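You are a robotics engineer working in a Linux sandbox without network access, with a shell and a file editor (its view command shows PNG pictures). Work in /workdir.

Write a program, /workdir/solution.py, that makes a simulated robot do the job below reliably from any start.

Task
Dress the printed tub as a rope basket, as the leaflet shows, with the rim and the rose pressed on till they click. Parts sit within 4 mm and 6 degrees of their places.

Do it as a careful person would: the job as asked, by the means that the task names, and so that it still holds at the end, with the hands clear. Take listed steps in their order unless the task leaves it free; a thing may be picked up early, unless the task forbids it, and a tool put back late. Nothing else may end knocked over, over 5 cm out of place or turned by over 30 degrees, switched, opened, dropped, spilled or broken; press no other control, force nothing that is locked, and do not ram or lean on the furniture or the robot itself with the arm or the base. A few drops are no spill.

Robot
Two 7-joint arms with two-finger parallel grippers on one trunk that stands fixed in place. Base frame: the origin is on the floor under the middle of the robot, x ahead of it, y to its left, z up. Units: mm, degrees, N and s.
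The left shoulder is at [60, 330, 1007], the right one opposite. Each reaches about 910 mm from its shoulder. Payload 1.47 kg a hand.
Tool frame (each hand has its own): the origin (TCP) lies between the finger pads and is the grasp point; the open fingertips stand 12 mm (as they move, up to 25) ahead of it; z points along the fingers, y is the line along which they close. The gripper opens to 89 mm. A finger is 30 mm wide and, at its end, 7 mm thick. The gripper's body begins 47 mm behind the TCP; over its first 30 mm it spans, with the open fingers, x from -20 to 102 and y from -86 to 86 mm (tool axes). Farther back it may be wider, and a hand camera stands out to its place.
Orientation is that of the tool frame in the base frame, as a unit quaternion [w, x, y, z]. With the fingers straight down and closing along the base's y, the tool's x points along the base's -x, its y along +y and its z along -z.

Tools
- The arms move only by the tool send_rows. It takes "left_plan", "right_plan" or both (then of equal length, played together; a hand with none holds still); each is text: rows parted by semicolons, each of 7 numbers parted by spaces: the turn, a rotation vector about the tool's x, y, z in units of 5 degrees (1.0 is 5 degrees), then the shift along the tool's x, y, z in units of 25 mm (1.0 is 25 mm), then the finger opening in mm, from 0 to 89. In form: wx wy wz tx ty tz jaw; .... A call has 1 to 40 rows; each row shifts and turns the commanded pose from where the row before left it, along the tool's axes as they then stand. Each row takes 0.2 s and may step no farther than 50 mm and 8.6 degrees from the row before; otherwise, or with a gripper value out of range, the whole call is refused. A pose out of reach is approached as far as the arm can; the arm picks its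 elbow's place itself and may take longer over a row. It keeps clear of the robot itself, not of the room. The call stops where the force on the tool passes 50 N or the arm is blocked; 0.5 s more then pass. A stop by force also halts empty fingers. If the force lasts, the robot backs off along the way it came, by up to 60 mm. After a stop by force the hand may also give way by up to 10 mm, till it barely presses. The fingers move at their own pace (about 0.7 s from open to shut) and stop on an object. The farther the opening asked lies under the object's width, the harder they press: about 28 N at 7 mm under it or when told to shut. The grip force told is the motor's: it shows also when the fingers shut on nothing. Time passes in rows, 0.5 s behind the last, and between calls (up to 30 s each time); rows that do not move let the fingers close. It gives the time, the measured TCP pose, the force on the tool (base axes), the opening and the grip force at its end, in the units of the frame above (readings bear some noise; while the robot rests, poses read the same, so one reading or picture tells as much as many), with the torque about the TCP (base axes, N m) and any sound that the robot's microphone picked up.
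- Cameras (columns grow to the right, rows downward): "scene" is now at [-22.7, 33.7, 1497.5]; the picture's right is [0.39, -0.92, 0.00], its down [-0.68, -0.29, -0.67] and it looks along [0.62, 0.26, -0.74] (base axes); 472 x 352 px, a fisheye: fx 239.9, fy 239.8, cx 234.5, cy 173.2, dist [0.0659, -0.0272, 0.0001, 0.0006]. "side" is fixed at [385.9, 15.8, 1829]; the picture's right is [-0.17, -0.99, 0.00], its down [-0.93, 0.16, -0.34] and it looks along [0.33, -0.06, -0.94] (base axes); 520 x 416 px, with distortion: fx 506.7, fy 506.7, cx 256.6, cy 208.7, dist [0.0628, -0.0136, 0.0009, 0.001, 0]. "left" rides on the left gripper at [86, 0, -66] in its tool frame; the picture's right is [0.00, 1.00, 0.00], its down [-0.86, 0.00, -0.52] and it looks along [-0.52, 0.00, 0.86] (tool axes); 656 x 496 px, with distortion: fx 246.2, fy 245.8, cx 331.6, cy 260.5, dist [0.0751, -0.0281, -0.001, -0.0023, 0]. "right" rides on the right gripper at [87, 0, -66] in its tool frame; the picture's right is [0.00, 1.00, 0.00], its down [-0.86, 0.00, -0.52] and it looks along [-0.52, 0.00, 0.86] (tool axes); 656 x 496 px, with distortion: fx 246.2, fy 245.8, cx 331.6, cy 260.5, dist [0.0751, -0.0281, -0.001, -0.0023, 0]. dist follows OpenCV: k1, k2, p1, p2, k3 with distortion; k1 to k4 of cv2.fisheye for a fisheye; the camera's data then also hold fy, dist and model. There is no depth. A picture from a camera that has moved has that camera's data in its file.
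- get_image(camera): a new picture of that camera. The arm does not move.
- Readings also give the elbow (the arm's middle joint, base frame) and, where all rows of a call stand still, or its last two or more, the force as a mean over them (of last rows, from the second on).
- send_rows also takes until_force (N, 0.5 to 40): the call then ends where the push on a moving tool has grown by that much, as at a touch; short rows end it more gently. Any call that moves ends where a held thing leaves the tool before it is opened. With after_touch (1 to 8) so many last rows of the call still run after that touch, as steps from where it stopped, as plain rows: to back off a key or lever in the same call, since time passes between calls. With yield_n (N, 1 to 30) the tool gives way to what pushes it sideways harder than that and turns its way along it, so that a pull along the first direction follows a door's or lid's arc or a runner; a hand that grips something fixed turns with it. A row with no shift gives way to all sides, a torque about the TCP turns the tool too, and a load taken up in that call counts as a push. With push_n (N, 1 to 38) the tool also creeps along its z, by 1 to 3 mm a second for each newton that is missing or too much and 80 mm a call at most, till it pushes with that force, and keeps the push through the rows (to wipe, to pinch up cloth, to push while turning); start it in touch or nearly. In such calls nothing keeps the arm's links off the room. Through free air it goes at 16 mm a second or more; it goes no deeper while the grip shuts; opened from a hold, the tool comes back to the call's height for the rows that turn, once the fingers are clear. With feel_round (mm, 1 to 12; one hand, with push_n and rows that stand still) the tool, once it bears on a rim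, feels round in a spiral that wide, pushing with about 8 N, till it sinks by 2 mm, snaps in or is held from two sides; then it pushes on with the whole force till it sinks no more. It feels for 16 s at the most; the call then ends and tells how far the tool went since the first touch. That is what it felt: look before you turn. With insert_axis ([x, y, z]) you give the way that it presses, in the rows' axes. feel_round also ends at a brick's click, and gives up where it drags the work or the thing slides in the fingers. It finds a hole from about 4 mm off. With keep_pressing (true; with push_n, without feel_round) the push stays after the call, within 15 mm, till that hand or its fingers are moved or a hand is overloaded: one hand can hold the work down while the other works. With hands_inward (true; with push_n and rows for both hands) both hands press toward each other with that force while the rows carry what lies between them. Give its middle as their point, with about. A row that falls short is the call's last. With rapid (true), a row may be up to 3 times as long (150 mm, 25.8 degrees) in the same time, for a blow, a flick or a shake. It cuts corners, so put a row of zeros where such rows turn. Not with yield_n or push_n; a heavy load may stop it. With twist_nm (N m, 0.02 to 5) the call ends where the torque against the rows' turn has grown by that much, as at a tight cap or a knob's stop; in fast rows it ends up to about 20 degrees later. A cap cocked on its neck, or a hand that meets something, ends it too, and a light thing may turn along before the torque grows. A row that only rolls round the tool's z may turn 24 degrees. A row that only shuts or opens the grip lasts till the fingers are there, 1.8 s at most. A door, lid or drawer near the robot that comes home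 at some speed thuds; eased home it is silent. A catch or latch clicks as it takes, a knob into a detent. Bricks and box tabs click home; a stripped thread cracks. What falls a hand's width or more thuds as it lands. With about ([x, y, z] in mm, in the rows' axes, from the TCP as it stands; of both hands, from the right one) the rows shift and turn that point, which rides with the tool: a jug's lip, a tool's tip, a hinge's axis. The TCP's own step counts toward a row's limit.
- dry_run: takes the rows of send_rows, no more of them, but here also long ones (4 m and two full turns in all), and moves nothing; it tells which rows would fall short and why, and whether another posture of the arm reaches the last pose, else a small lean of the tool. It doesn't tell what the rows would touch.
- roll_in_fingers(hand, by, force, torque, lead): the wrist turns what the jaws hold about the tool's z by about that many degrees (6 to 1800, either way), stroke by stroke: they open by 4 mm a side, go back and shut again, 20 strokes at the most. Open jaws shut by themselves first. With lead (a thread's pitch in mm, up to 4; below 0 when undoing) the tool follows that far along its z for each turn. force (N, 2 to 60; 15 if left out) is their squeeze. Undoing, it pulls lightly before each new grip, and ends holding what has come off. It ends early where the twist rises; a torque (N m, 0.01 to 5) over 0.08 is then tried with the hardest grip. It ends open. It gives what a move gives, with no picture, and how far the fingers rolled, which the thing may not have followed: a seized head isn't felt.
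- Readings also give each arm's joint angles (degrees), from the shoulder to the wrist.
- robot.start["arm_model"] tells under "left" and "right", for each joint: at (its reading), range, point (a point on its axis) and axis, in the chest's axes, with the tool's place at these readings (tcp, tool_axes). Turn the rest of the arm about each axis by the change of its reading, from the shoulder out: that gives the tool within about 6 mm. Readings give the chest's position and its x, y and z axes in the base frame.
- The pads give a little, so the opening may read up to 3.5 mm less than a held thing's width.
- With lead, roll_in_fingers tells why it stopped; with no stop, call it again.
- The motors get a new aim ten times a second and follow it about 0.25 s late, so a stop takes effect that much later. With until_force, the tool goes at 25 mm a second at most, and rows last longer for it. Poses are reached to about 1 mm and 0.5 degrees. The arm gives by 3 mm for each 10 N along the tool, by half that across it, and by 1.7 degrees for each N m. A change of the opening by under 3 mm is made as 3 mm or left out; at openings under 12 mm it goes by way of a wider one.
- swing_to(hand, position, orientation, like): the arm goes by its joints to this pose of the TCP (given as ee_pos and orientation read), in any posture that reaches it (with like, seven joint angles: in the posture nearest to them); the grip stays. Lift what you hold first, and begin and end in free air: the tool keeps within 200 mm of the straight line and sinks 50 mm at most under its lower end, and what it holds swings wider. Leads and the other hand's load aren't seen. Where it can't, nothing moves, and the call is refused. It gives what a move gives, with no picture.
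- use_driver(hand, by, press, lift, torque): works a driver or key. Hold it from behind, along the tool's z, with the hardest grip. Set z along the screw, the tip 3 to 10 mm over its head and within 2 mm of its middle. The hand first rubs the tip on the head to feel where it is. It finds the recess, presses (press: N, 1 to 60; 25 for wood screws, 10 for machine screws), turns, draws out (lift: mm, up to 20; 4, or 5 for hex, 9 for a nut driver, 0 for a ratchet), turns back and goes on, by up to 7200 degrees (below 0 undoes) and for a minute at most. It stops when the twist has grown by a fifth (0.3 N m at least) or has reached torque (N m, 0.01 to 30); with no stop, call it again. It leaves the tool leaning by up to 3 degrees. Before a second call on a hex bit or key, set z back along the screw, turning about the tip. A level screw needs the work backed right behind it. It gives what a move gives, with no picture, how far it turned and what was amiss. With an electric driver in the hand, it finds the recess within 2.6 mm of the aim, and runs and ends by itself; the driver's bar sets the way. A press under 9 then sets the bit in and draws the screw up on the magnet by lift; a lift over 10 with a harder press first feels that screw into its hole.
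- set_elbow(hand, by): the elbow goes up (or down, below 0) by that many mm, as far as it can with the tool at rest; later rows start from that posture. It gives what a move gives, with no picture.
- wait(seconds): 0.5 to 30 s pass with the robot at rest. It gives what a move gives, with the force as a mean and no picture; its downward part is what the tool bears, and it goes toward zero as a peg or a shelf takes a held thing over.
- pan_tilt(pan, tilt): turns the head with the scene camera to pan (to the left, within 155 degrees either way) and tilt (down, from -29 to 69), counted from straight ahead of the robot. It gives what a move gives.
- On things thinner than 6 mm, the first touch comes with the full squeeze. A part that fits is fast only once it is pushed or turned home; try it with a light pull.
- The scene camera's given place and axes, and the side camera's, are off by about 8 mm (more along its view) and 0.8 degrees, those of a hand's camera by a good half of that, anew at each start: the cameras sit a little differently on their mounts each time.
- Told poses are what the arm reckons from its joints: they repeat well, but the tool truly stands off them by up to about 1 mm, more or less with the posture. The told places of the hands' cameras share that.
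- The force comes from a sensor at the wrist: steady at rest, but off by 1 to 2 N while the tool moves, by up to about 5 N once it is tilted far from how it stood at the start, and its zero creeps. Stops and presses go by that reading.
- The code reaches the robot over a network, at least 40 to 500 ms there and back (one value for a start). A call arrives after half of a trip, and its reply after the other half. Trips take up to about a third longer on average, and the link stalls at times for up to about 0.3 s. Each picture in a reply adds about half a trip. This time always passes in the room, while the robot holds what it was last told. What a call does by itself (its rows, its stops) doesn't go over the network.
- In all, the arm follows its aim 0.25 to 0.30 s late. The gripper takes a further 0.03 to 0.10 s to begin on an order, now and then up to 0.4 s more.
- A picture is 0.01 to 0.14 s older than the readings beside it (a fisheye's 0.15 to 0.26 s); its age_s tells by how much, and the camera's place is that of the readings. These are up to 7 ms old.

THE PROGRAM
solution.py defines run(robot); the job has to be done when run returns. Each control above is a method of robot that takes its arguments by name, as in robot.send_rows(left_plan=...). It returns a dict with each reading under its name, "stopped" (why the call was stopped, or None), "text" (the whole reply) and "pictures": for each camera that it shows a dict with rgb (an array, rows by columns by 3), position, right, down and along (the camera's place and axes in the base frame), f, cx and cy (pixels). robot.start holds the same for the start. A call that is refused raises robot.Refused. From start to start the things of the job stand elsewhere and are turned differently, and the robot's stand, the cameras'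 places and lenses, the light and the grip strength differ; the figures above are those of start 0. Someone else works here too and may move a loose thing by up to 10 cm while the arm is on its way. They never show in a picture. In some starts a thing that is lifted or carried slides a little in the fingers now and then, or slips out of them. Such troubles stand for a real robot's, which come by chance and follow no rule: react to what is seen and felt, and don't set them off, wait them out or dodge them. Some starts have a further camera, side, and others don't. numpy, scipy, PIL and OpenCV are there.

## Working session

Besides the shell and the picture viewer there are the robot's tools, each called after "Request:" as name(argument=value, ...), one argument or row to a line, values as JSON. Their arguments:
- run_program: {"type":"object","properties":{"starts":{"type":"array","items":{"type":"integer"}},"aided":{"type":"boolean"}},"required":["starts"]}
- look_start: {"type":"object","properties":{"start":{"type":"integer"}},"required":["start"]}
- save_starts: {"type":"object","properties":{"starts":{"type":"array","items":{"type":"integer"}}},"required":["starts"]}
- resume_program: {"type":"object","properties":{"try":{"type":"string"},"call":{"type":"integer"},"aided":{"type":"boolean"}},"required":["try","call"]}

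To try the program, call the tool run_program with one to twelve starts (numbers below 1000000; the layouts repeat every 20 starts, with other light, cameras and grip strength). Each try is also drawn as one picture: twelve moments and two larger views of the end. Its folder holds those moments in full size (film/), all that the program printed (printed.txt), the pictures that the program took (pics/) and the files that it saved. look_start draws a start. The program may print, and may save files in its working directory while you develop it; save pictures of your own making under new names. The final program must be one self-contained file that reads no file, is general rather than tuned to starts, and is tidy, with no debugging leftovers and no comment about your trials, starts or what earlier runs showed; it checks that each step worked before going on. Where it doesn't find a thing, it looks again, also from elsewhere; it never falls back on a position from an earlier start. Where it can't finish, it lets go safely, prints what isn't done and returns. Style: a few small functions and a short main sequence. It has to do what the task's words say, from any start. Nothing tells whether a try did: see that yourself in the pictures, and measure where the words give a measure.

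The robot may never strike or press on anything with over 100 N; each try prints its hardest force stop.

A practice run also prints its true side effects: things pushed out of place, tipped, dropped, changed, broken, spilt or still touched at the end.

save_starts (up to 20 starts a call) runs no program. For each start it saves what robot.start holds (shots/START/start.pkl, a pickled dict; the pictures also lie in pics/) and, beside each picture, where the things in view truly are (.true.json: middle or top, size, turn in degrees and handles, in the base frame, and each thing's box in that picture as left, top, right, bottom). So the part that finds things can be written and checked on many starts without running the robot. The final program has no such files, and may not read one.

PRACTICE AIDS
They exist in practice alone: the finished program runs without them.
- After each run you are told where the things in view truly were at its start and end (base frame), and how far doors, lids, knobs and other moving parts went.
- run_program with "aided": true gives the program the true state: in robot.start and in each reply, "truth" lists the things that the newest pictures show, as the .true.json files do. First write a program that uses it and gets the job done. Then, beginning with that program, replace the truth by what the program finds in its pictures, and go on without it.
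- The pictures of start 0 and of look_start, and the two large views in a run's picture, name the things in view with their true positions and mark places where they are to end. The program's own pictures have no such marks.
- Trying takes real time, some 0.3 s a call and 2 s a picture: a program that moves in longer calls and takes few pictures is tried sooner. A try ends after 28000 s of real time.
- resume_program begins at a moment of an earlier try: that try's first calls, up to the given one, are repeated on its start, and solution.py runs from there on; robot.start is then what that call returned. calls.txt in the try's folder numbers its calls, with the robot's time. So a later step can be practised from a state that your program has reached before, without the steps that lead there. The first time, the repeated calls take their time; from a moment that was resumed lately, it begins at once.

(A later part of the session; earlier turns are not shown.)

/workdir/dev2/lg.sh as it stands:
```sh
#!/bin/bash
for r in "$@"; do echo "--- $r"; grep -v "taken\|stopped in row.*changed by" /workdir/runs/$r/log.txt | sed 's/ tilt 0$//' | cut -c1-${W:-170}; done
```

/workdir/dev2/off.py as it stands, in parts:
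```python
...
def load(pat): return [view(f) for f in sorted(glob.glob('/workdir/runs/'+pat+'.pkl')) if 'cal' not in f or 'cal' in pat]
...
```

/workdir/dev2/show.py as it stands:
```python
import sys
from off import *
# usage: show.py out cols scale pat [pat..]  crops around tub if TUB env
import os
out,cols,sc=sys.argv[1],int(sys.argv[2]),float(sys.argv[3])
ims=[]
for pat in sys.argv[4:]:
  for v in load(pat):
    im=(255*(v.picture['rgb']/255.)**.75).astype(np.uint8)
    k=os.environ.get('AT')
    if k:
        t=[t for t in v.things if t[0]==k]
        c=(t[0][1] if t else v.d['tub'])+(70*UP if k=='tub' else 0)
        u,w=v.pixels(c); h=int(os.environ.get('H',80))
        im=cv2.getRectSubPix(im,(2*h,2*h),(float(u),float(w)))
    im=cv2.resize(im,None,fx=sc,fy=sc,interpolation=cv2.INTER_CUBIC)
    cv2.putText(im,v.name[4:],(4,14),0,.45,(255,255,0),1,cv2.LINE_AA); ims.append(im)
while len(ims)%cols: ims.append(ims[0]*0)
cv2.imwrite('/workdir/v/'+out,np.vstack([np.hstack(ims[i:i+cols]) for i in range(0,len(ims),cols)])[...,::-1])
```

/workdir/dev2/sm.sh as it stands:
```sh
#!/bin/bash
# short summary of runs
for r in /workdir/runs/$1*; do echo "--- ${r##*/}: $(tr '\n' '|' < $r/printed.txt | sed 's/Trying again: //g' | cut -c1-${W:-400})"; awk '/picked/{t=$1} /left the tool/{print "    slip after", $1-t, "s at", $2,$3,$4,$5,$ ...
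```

Request:
run_program(
  starts=[60,61,62,63,64,65,66,67,68,69],
  aided=true,
)

```text
start 60: the program ran to its end; ended at 457 s after 227 calls; force stops 0; side effects: none; picture: runs/050_start60/film.png
truly, at the start (base frame, mm): printed tub middle [712.0, 0.0, 816.0], turned -90.0 degrees; braid hoop middle [602.0, 190.0, 761.0], turned -90.0 degrees; braid hoop middle [752.0, -190.0, 761.0], turned -90.0 degrees; plait hoop middle [602.0, 340.0, 755.0], turned -90.0 degrees; pearl hoop middle [752.0, -340.0, 756.0], turned -90.0 degrees; plait hoop middle [602.0, -340.0, 755.0], turned -90.0 degrees; braid hoop middle [752.0, 190.0, 761.0], turned -90.0 degrees; coiled tub lid middle [602.0, -190.0, 765.0], turned -90.0 degrees; satin rim middle [752.0, 340.0, 757.0], turned -90.0 degrees; rose knob middle [587.0, -20.0, 762.0], turned -90.0 degrees; grey work board middle [677.0, 0.0, 744.0], turned -90.0 degrees
truly, at the end (base frame, mm): printed tub middle [714.0, 0.0, 816.0], turned -90.0 degrees; braid hoop middle [714.0, 1.0, 857.0], turned -91.0 degrees; braid hoop middle [715.0, -1.0, 769.0], turned -90.0 degrees; plait hoop middle [714.0, 0.0, 839.0], turned -93.0 degrees; pearl hoop middle [715.0, 1.0, 826.0], turned -87.0 degrees; plait hoop middle [715.0, 0.0, 813.0], turned -90.0 degrees; braid hoop middle [715.0, 0.0, 794.0], turned -91.0 degrees; coiled tub lid middle [714.0, 0.0, 896.0], turned -90.0 degrees; satin rim middle [714.0, 0.0, 879.0], turned -91.0 degrees; rose knob middle [714.0, 0.0, 919.0], turned -90.0 degrees; grey work board middle [677.0, 0.0, 744.0], turned -90.0 degrees; leaflet middle [992.0, -237.0, 873.0], turned -88.0 degrees
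Trying again: the plait is not where it was
The basket is dressed.

start 61: the program ran to its end; ended at 436 s after 217 calls; force stops 0; side effects: none; picture: runs/050_start61/film.png
truly, at the start (base frame, mm): printed tub middle [712.0, 0.0, 816.0], turned -90.0 degrees; braid hoop middle [602.0, 190.0, 761.0], turned -90.0 degrees; braid hoop middle [752.0, -190.0, 761.0], turned -90.0 degrees; plait hoop middle [602.0, 340.0, 755.0], turned -90.0 degrees; pearl hoop middle [752.0, -340.0, 756.0], turned -90.0 degrees; plait hoop middle [602.0, -340.0, 755.0], turned -90.0 degrees; braid hoop middle [752.0, 190.0, 761.0], turned -90.0 degrees; coiled tub lid middle [602.0, -190.0, 765.0], turned -90.0 degrees; satin rim middle [752.0, 340.0, 757.0], turned -90.0 degrees; rose knob middle [587.0, -20.0, 762.0], turned -90.0 degrees
truly, at the end (base frame, mm): printed tub middle [712.0, 1.0, 816.0], turned -90.0 degrees; braid hoop middle [712.0, 0.0, 794.0], turned -90.0 degrees; braid hoop middle [712.0, 2.0, 769.0], turned -90.0 degrees; plait hoop middle [713.0, 0.0, 839.0], turned -90.0 degrees; pearl hoop middle [710.0, 1.0, 826.0], turned -87.0 degrees; plait hoop middle [712.0, 1.0, 813.0], turned -89.0 degrees; braid hoop middle [711.0, 0.0, 857.0], turned -90.0 degrees; coiled tub lid middle [710.0, 0.0, 896.0], turned -90.0 degrees; satin rim middle [712.0, 1.0, 879.0], turned -93.0 degrees; rose knob middle [710.0, 0.0, 919.0], turned -91.0 degrees; grey work board middle [677.0, 0.0, 744.0], turned -90.0 degrees; leaflet middle [973.0, -237.0, 873.0], turned -89.0 degrees
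The basket is dressed.

start 62: the program ran to its end; ended at 455 s after 226 calls; force stops 0; side effects: none; picture: runs/050_start62/film.png
truly, at the start (base frame, mm): printed tub middle [712.0, 0.0, 816.0], turned -90.0 degrees; braid hoop middle [602.0, 190.0, 761.0], turned -90.0 degrees; braid hoop middle [752.0, -190.0, 761.0], turned -90.0 degrees; plait hoop middle [602.0, 340.0, 755.0], turned -90.0 degrees; pearl hoop middle [752.0, -340.0, 756.0], turned -90.0 degrees; plait hoop middle [602.0, -340.0, 755.0], turned -90.0 degrees; braid hoop middle [752.0, 190.0, 761.0], turned -90.0 degrees; coiled tub lid middle [602.0, -190.0, 765.0], turned -90.0 degrees; satin rim middle [752.0, 340.0, 757.0], turned -90.0 degrees; rose knob middle [587.0, -20.0, 762.0], turned -90.0 degrees
truly, at the end (base frame, mm): printed tub middle [714.0, 0.0, 816.0], turned -90.0 degrees; braid hoop middle [714.0, 0.0, 794.0], turned -90.0 degrees; braid hoop middle [714.0, 0.0, 769.0], turned -87.0 degrees; plait hoop middle [714.0, 0.0, 839.0], turned -91.0 degrees; pearl hoop middle [715.0, -1.0, 826.0], turned -87.0 degrees; plait hoop middle [715.0, -2.0, 813.0], turned -85.0 degrees; braid hoop middle [714.0, -1.0, 857.0], turned -91.0 degrees; coiled tub lid middle [714.0, -1.0, 896.0], turned -90.0 degrees; satin rim middle [714.0, 0.0, 879.0], turned -92.0 degrees; rose knob middle [714.0, -1.0, 919.0], turned -90.0 degrees; grey work board middle [677.0, 0.0, 744.0], turned -90.0 degrees; leaflet middle [986.0, -238.0, 873.0], turned -91.0 degrees
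Trying again: the plait is not where it was
The basket is dressed.

start 63: the program ran to its end; ended at 421 s after 175 calls; force stops 0; side effects: none; picture: runs/050_start63/film.png
truly, at the start (base frame, mm): printed tub middle [712.0, 0.0, 816.0], turned -90.0 degrees; braid hoop middle [602.0, 190.0, 761.0], turned -90.0 degrees; braid hoop middle [752.0, -190.0, 761.0], turned -90.0 degrees; plait hoop middle [602.0, 340.0, 755.0], turned -90.0 degrees; pearl hoop middle [752.0, -340.0, 756.0], turned -90.0 degrees; plait hoop middle [602.0, -340.0, 755.0], turned -90.0 degrees; braid hoop middle [752.0, 190.0, 761.0], turned -90.0 degrees; coiled tub lid middle [602.0, -190.0, 765.0], turned -90.0 degrees; satin rim middle [752.0, 340.0, 757.0], turned -90.0 degrees; rose knob middle [587.0, -20.0, 762.0], turned -90.0 degrees
truly, at the end (base frame, mm): printed tub middle [746.0, -97.0, 816.0], turned -92.0 degrees; braid hoop middle [746.0, -97.0, 794.0], turned -95.0 degrees; braid hoop middle [746.0, -96.0, 769.0], turned -89.0 degrees; plait hoop middle [601.0, 339.0, 755.0], turned -92.0 degrees; pearl hoop middle [745.0, -96.0, 826.0], turned -92.0 degrees; plait hoop middle [745.0, -96.0, 813.0], turned -92.0 degrees; braid hoop middle [773.0, 180.0, 761.0], turned -80.0 degrees; coiled tub lid middle [602.0, -190.0, 765.0], turned -90.0 degrees; satin rim middle [752.0, 340.0, 757.0], turned -90.0 degrees; rose knob middle [587.0, -20.0, 762.0], turned -90.0 degrees; grey work board middle [677.0, 0.0, 744.0], turned -90.0 degrees; leaflet middle [979.0, -238.0, 873.0], turned -89.0 degrees
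Trying again: the tub is not where it was
Trying again: no plait is in sight and reach
Trying again: no plait is in sight and reach
Trying again: no plait is in sight and reach
Trying again: no plait is in sight and reach
Trying again: no plait is in sight and reach
Trying again: no plait is in sight and reach
Trying again: no plait is in sight and reach
Trying again: no plait is in sight and reach
Trying again: no plait is in sight and reach
Trying again: no plait is in sight and reach
Trying again: no plait is in sight and reach
Trying again: no plait is in sight and reach
Not done: plait, braid, rim, lid, rose

start 64: the program ran to its end; ended at 426 s after 216 calls; force stops 0; side effects: none; picture: runs/050_start64/film.png
truly, at the start (base frame, mm): printed tub middle [712.0, 0.0, 816.0], turned -90.0 degrees; braid hoop middle [602.0, 190.0, 761.0], turned -90.0 degrees; braid hoop middle [752.0, -190.0, 761.0], turned -90.0 degrees; plait hoop middle [602.0, 340.0, 755.0], turned -90.0 degrees; pearl hoop middle [752.0, -340.0, 756.0], turned -90.0 degrees; plait hoop middle [602.0, -340.0, 755.0], turned -90.0 degrees; braid hoop middle [752.0, 190.0, 761.0], turned -90.0 degrees; coiled tub lid middle [602.0, -190.0, 765.0], turned -90.0 degrees; satin rim middle [752.0, 340.0, 757.0], turned -90.0 degrees; rose knob middle [587.0, -20.0, 762.0], turned -90.0 degrees
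truly, at the end (base frame, mm): printed tub middle [713.0, 1.0, 816.0], turned -90.0 degrees; braid hoop middle [712.0, 0.0, 857.0], turned -91.0 degrees; braid hoop middle [712.0, 1.0, 769.0], turned -87.0 degrees; plait hoop middle [713.0, 1.0, 839.0], turned -90.0 degrees; pearl hoop middle [713.0, 0.0, 826.0], turned -88.0 degrees; plait hoop middle [714.0, 1.0, 813.0], turned -90.0 degrees; braid hoop middle [713.0, 2.0, 794.0], turned -92.0 degrees; coiled tub lid middle [713.0, 1.0, 896.0], turned -90.0 degrees; satin rim middle [713.0, 1.0, 879.0], turned -92.0 degrees; rose knob middle [713.0, 1.0, 919.0], turned -90.0 degrees; grey work board middle [677.0, 0.0, 744.0], turned -90.0 degrees; leaflet middle [993.0, -236.0, 873.0], turned -85.0 degrees
The basket is dressed.

start 65: the program ran to its end; ended at 513 s after 229 calls; force stops 0; side effects: none; picture: runs/050_start65/film.png
truly, at the start (base frame, mm): printed tub middle [712.0, 0.0, 816.0], turned -90.0 degrees; braid hoop middle [602.0, 190.0, 761.0], turned -90.0 degrees; braid hoop middle [752.0, -190.0, 761.0], turned -90.0 degrees; plait hoop middle [602.0, 340.0, 755.0], turned -90.0 degrees; pearl hoop middle [752.0, -340.0, 756.0], turned -90.0 degrees; plait hoop middle [602.0, -340.0, 755.0], turned -90.0 degrees; braid hoop middle [752.0, 190.0, 761.0], turned -90.0 degrees; coiled tub lid middle [602.0, -190.0, 765.0], turned -90.0 degrees; satin rim middle [752.0, 340.0, 757.0], turned -90.0 degrees; rose knob middle [587.0, -20.0, 762.0], turned -90.0 degrees
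truly, at the end (base frame, mm): printed tub middle [712.0, -2.0, 816.0], turned -90.0 degrees; braid hoop middle [712.0, 0.0, 857.0], turned -93.0 degrees; braid hoop middle [711.0, -1.0, 769.0], turned -89.0 degrees; plait hoop middle [711.0, -2.0, 839.0], turned -92.0 degrees; pearl hoop middle [712.0, 0.0, 826.0], turned -89.0 degrees; plait hoop middle [711.0, -1.0, 813.0], turned -90.0 degrees; braid hoop middle [712.0, -1.0, 794.0], turned -90.0 degrees; coiled tub lid middle [711.0, -1.0, 896.0], turned -89.0 degrees; satin rim middle [712.0, -2.0, 879.0], turned -90.0 degrees; rose knob middle [711.0, -1.0, 919.0], turned -90.0 degrees; grey work board middle [677.0, 0.0, 744.0], turned -90.0 degrees; leaflet middle [997.0, -238.0, 873.0], turned -93.0 degrees
Trying again: the fingers met something
The basket is dressed.

start 66: the program ran to its end; ended at 458 s after 217 calls; force stops 0; side effects: none; picture: runs/050_start66/film.png
truly, at the start (base frame, mm): printed tub middle [712.0, 0.0, 816.0], turned -90.0 degrees; braid hoop middle [602.0, 190.0, 761.0], turned -90.0 degrees; braid hoop middle [752.0, -190.0, 761.0], turned -90.0 degrees; plait hoop middle [602.0, 340.0, 755.0], turned -90.0 degrees; pearl hoop middle [752.0, -340.0, 756.0], turned -90.0 degrees; plait hoop middle [602.0, -340.0, 755.0], turned -90.0 degrees; braid hoop middle [752.0, 190.0, 761.0], turned -90.0 degrees; coiled tub lid middle [602.0, -190.0, 765.0], turned -90.0 degrees; satin rim middle [752.0, 340.0, 757.0], turned -90.0 degrees; rose knob middle [587.0, -20.0, 762.0], turned -90.0 degrees; grey work board middle [677.0, 0.0, 744.0], turned -90.0 degrees
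truly, at the end (base frame, mm): printed tub middle [715.0, 2.0, 816.0], turned -90.0 degrees; braid hoop middle [715.0, 1.0, 857.0], turned -90.0 degrees; braid hoop middle [716.0, 2.0, 769.0], turned -89.0 degrees; plait hoop middle [715.0, 1.0, 839.0], turned -90.0 degrees; pearl hoop middle [714.0, 3.0, 826.0], turned -94.0 degrees; plait hoop middle [714.0, 1.0, 813.0], turned -91.0 degrees; braid hoop middle [714.0, 1.0, 794.0], turned -91.0 degrees; coiled tub lid middle [714.0, 1.0, 896.0], turned -90.0 degrees; satin rim middle [715.0, 2.0, 879.0], turned -90.0 degrees; rose knob middle [714.0, 1.0, 919.0], turned -91.0 degrees; grey work board middle [677.0, 0.0, 744.0], turned -90.0 degrees; leaflet middle [982.0, -236.0, 873.0], turned -89.0 degrees
The basket is dressed.

start 67: the program ran to its end; ended at 541 s after 233 calls; force stops 0; side effects: none; picture: runs/050_start67/film.png
truly, at the start (base frame, mm): printed tub middle [712.0, 0.0, 816.0], turned -90.0 degrees; braid hoop middle [602.0, 190.0, 761.0], turned -90.0 degrees; braid hoop middle [752.0, -190.0, 761.0], turned -90.0 degrees; plait hoop middle [602.0, 340.0, 755.0], turned -90.0 degrees; pearl hoop middle [752.0, -340.0, 756.0], turned -90.0 degrees; plait hoop middle [602.0, -340.0, 755.0], turned -90.0 degrees; braid hoop middle [752.0, 190.0, 761.0], turned -90.0 degrees; coiled tub lid middle [602.0, -190.0, 765.0], turned -90.0 degrees; satin rim middle [752.0, 340.0, 757.0], turned -90.0 degrees; rose knob middle [587.0, -20.0, 762.0], turned -90.0 degrees
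truly, at the end (base frame, mm): printed tub middle [714.0, -1.0, 816.0], turned -90.0 degrees; braid hoop middle [713.0, -2.0, 857.0], turned -90.0 degrees; braid hoop middle [715.0, -1.0, 769.0], turned -90.0 degrees; plait hoop middle [713.0, -1.0, 813.0], turned -91.0 degrees; pearl hoop middle [715.0, -2.0, 826.0], turned -90.0 degrees; plait hoop middle [713.0, -2.0, 839.0], turned -90.0 degrees; braid hoop middle [713.0, -1.0, 794.0], turned -91.0 degrees; coiled tub lid middle [714.0, -1.0, 896.0], turned -89.0 degrees; satin rim middle [714.0, -1.0, 879.0], turned -89.0 degrees; rose knob middle [714.0, -1.0, 919.0], turned -90.0 degrees; grey work board middle [677.0, 0.0, 744.0], turned -90.0 degrees; leaflet middle [971.0, -237.0, 873.0], turned -91.0 degrees
Trying again: a plait hoop was neither loose nor in its place
The basket is dressed.

start 68: the program ran to its end; ended at 460 s after 237 calls; force stops 0; side effects: none; picture: runs/050_start68/film.png
truly, at the start (base frame, mm): printed tub middle [712.0, 0.0, 816.0], turned -90.0 degrees; braid hoop middle [602.0, 190.0, 761.0], turned -90.0 degrees; braid hoop middle [752.0, -190.0, 761.0], turned -90.0 degrees; plait hoop middle [602.0, 340.0, 755.0], turned -90.0 degrees; pearl hoop middle [752.0, -340.0, 756.0], turned -90.0 degrees; plait hoop middle [602.0, -340.0, 755.0], turned -90.0 degrees; braid hoop middle [752.0, 190.0, 761.0], turned -90.0 degrees; coiled tub lid middle [602.0, -190.0, 765.0], turned -90.0 degrees; satin rim middle [752.0, 340.0, 757.0], turned -90.0 degrees; rose knob middle [587.0, -20.0, 762.0], turned -90.0 degrees; grey work board middle [677.0, 0.0, 744.0], turned -90.0 degrees
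truly, at the end (base frame, mm): printed tub middle [714.0, 2.0, 816.0], turned -90.0 degrees; braid hoop middle [714.0, 3.0, 794.0], turned -93.0 degrees; braid hoop middle [714.0, 3.0, 769.0], turned -89.0 degrees; plait hoop middle [715.0, 2.0, 839.0], turned -91.0 degrees; pearl hoop middle [714.0, 1.0, 826.0], turned -88.0 degrees; plait hoop middle [714.0, 1.0, 813.0], turned -83.0 degrees; braid hoop middle [713.0, 3.0, 857.0], turned -92.0 degrees; coiled tub lid middle [714.0, 2.0, 896.0], turned -90.0 degrees; satin rim middle [714.0, 2.0, 879.0], turned -93.0 degrees; rose knob middle [714.0, 2.0, 919.0], turned -90.0 degrees; leaflet middle [960.0, -240.0, 873.0], turned -90.0 degrees; grey work board middle [677.0, 0.0, 744.0], turned -90.0 degrees
The basket is dressed.

start 69: the program ran to its end; ended at 475 s after 233 calls; force stops 0; side effects: none; picture: runs/050_start69/film.png
truly, at the start (base frame, mm): printed tub middle [712.0, 0.0, 816.0], turned -90.0 degrees; braid hoop middle [602.0, 190.0, 761.0], turned -90.0 degrees; braid hoop middle [752.0, -190.0, 761.0], turned -90.0 degrees; plait hoop middle [602.0, 340.0, 755.0], turned -90.0 degrees; pearl hoop middle [752.0, -340.0, 756.0], turned -90.0 degrees; plait hoop middle [602.0, -340.0, 755.0], turned -90.0 degrees; braid hoop middle [752.0, 190.0, 761.0], turned -90.0 degrees; coiled tub lid middle [602.0, -190.0, 765.0], turned -90.0 degrees; satin rim middle [752.0, 340.0, 757.0], turned -90.0 degrees; rose knob middle [587.0, -20.0, 762.0], turned -90.0 degrees
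truly, at the end (base frame, mm): printed tub middle [713.0, -3.0, 816.0], turned -90.0 degrees; braid hoop middle [712.0, -1.0, 857.0], turned -92.0 degrees; braid hoop middle [712.0, -2.0, 794.0], turned -90.0 degrees; plait hoop middle [712.0, -1.0, 839.0], turned -92.0 degrees; pearl hoop middle [712.0, -2.0, 826.0], turned -89.0 degrees; plait hoop middle [711.0, -3.0, 813.0], turned -88.0 degrees; braid hoop middle [714.0, -2.0, 769.0], turned -92.0 degrees; coiled tub lid middle [711.0, -3.0, 896.0], turned -90.0 degrees; satin rim middle [713.0, -3.0, 879.0], turned -94.0 degrees; rose knob middle [711.0, -3.0, 919.0], turned -90.0 degrees; leaflet middle [960.0, -240.0, 873.0], turned -90.0 degrees; grey work board middle [677.0, 0.0, 744.0], turned -90.0 degrees
Trying again: a braid hoop was neither loose nor in its place
The basket is dressed.
```

```bash
cd /workdir/dev2; ./sm.sh 050 | grep slip
```

```text
(no output)
```

```bash
cd /workdir/dev2; W=150 ./lg.sh 050_start63 | sed -n '/step 3 pearl in place False/,$p' | grep -v "survey" | head -32; grep -B4 -A2 "pick MISHAP" ../runs/050_start65/log.txt | cut -c1-200
```

```text
165 == step 3 pearl in place False ([71, 71], 84)
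165    tub #18 [712.8   1.8 748.6] 0.54 err [-0.2  1.8 -0.4]
165    grasp [ 752.8 -338.4] right 27
188    picked 8.8 [-0.1 -0.9 -0.4]
197    tub #20 [713.   -0.4 748.6] 0.50 err [ 0.  -0.4 -0.4]
210    tub #22 [713.4   2.2 748.6] 0.56 err [ 0.4  1.2 -0.4]
210 == step 3 pearl in place True ([84, 85], 84)
210    tub #22 [713.4   2.2 748.6] 0.56 err [ 0.4  1.2 -0.4]
210 == step 4 plait in place False ([84, 85], 96)
210    tub #22 [713.4   2.1 748.6] 0.56 err [ 0.4  1.1 -0.4]
210    grasp [602.8 339. ] left -27
230    picked 8.8 [-0.1 -0.   0.2]
239    tub #24 [704.2  11.2 748.6] 0.40 err [-41.8 108.2  -0.4]
247    tub #25 [696.   19.3 748.6] 0.37 err [-50.  116.3  -0.4]
256    tub #26 [687.4  26.3 748.6] 0.38 err [-58.6 123.3  -0.4]
265    tub #27 [682.6  33.  748.6] 0.36 err [-63.4 130.   -0.4]
273    sight_tub MISHAP the tub is not where it was
273    seat MISHAP the tub is not where it was
292    put_on MISHAP the tub is not where it was
296    tub #30 [746.6 -97.  748.6] 0.59 err [ 0.6  0.  -0.4]
296 == step 4 plait in place False ([84, 86], 96)
296    tub #30 [746.6 -97.  748.6] 0.59 err [ 0.6  0.  -0.4]
296    choose_grasp MISHAP no plait is in sight and reach
296    put_on MISHAP no plait is in sight and reach
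308    tub #32 [745.2 -95.8 748.6] 0.53 err [-0.8  1.2 -0.4]
308 == step 4 plait in place False ([84, 88], 96)
308    tub #32 [745.2 -95.7 748.6] 0.53 err [-0.8  1.3 -0.4]
308    choose_grasp MISHAP no plait is in sight and reach
308    put_on MISHAP no plait is in sight and reach
321    tub #34 [746.7 -96.8 748.6] 0.55 err [ 0.7  0.2 -0.4]
321 == step 4 plait in place False ([85, 85], 96)
321    tub #34 [746.7 -96.8 748.6] 0.55 err [ 0.7  0.2 -0.4]
122    survey #14 rim [752. 340.] 1.67 | rose [587. -26.] 0.60 | plait [ 603.1 -341.3  751.8    2.4    0.6] 0.57 | plait [602.9 339.2 751.1  -1.4   0.8] 0.55 | pearl [ 752. -340.] 0.50 | braid [603. 1
122    grasp [ 603.1 -341.3] right 27
135    survey #15 plait [ 601.5 -339.4  748.6    0.3    0.4] 0.50 err [-0.5  0.6 -0.4] tilt 0 | lid [ 601. -188.] 0.36 | rose [681. -75.] 0.32
144      right [ 554.2 -362.5  783.4] F -0.2 w 26.5 ['stopped in row 7 (right hand): the force on the tool changed by as much as '] 
144    pick MISHAP the fingers met something
150    put_on MISHAP the fingers met something
154    tub #17 [712.8  -0.5 749.4] 0.55 err [1.8 0.5 0.4] tilt 0
```

View /workdir/runs/050_start63/film.png

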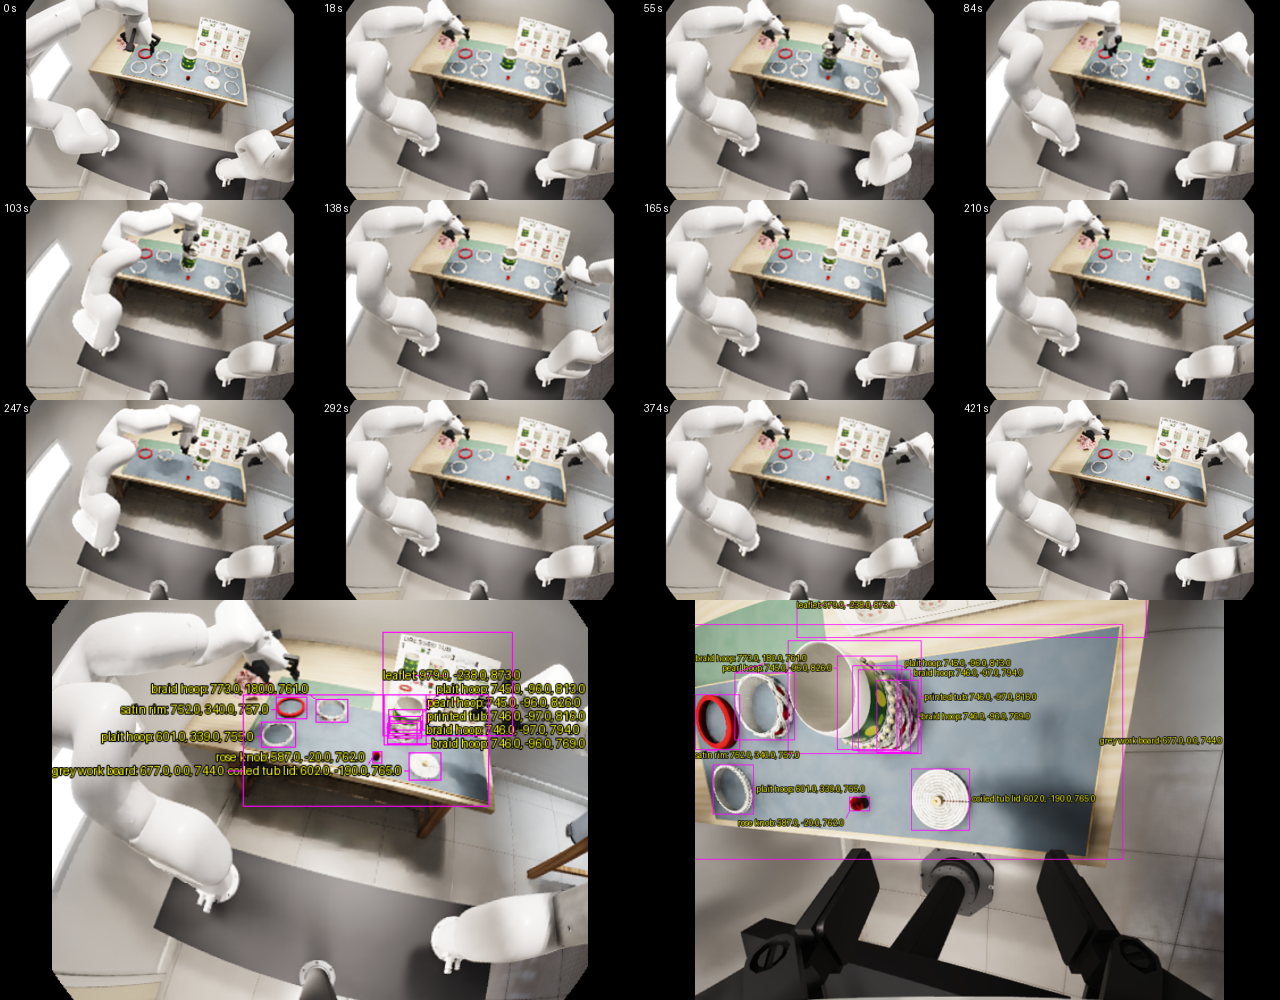

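```bash
cd /workdir/dev2; python - <<'EOF'
from off import *
for v in load('050_start63/0[012]*'):
    print(v.name[-11:],v.p,[(t[0],t[1].tolist(),t[2]) for t in v.things if t[0]=='tub' or t[0]=='braid' and t[1][1]>100 and t[1][0]>700 or t[0]=='plait' and (t[1][1]>200 or t[1][2]>850)]) if int(v.name[-11:].split('/')[-1].split('_')[0][-3:]) in (5,9,10,11,12,13,21,22,23,24,25) else 0
EOF
awk '$2>208 && $2<241' ../runs/050_start63/calls.txt | cut -c1-150; python show.py a.png 2 1 '050_start63/02[34]*'
```

```text
005_l_braid [ 599.6  300.7 1010.4] [('tub', [712.0, 0.0, 749.0], 0), ('plait', [602.0, 340.0, 749.0], 0), ('braid', [752.0, 190.0, 749.0], 0)]
009_l_braid [ 599.6  300.7 1010.4] [('tub', [712.0, 0.0, 749.0], 0), ('plait', [602.0, 340.0, 749.0], 0), ('braid', [752.0, 190.0, 749.0], 0)]
010_r_braid [ 599.5 -298.9 1010.7] [('tub', [712.0, 0.0, 749.0], 0), ('plait', [602.0, 340.0, 749.0], 0), ('braid', [752.0, 190.0, 749.0], 0)]
011_l_braid [554.2 215.  818.8] [('tub', [712.0, 0.0, 749.0], 0), ('plait', [602.0, 340.0, 749.0], 0), ('braid', [752.0, 190.0, 749.0], 0)]
012_l_braid [664.8  24.8 943.8] [('tub', [712.0, 0.0, 749.0], 0), ('plait', [602.0, 340.0, 749.0], 0), ('braid', [752.0, 190.0, 749.0], 0)]
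013_l_braid [ 599.5  299.7 1010. ] [('tub', [712.0, 0.0, 749.0], 0), ('plait', [602.0, 340.0, 749.0], 0), ('braid', [752.0, 190.0, 749.0], 0)]
021_l_pearl [ 599.5  299.7 1010. ] [('tub', [713.0, 1.0, 749.0], 0), ('plait', [602.0, 340.0, 749.0], 0), ('braid', [752.0, 190.0, 749.0], 0)]
022_r_pearl [ 600.5 -299.8 1010.2] [('tub', [713.0, 1.0, 749.0], 0), ('plait', [602.0, 340.0, 749.0], 0), ('braid', [752.0, 190.0, 749.0], 0)]
023_l_plait [554.3 363.3 819.5] [('tub', [713.0, 1.0, 749.0], 0), ('plait', [602.0, 340.0, 749.0], 0), ('braid', [752.0, 190.0, 749.0], 0)]
024_l_plait [665.2  26.6 934.8] [('tub', [746.0, -97.0, 749.0], 0), ('plait', [710.0, 3.0, 886.5], 18), ('braid', [773.0, 180.0, 749.0], 0)]
025_l_plait [655.5  35.7 934.9] [('tub', [746.0, -97.0, 749.0], 0), ('plait', [700.0, 11.0, 887.0], 18), ('braid', [773.0, 180.0, 749.0], 0)]
90 209.9 s send_rows
91 210.2 s get_image
92 210.5 s get_image
93 219.0 s send_rows
94 221.0 s send_rows
95 221.3 s get_image
96 225.7 s send_rows
97 227.9 s send_rows
98 229.7 s send_rows
99 230.9 s send_rows
100 233.3 s send_rows
101 235.1 s send_rows
102 237.3 s send_rows
103 238.7 s send_rows
104 238.9 s get_image
105 240.5 s send_rows
```

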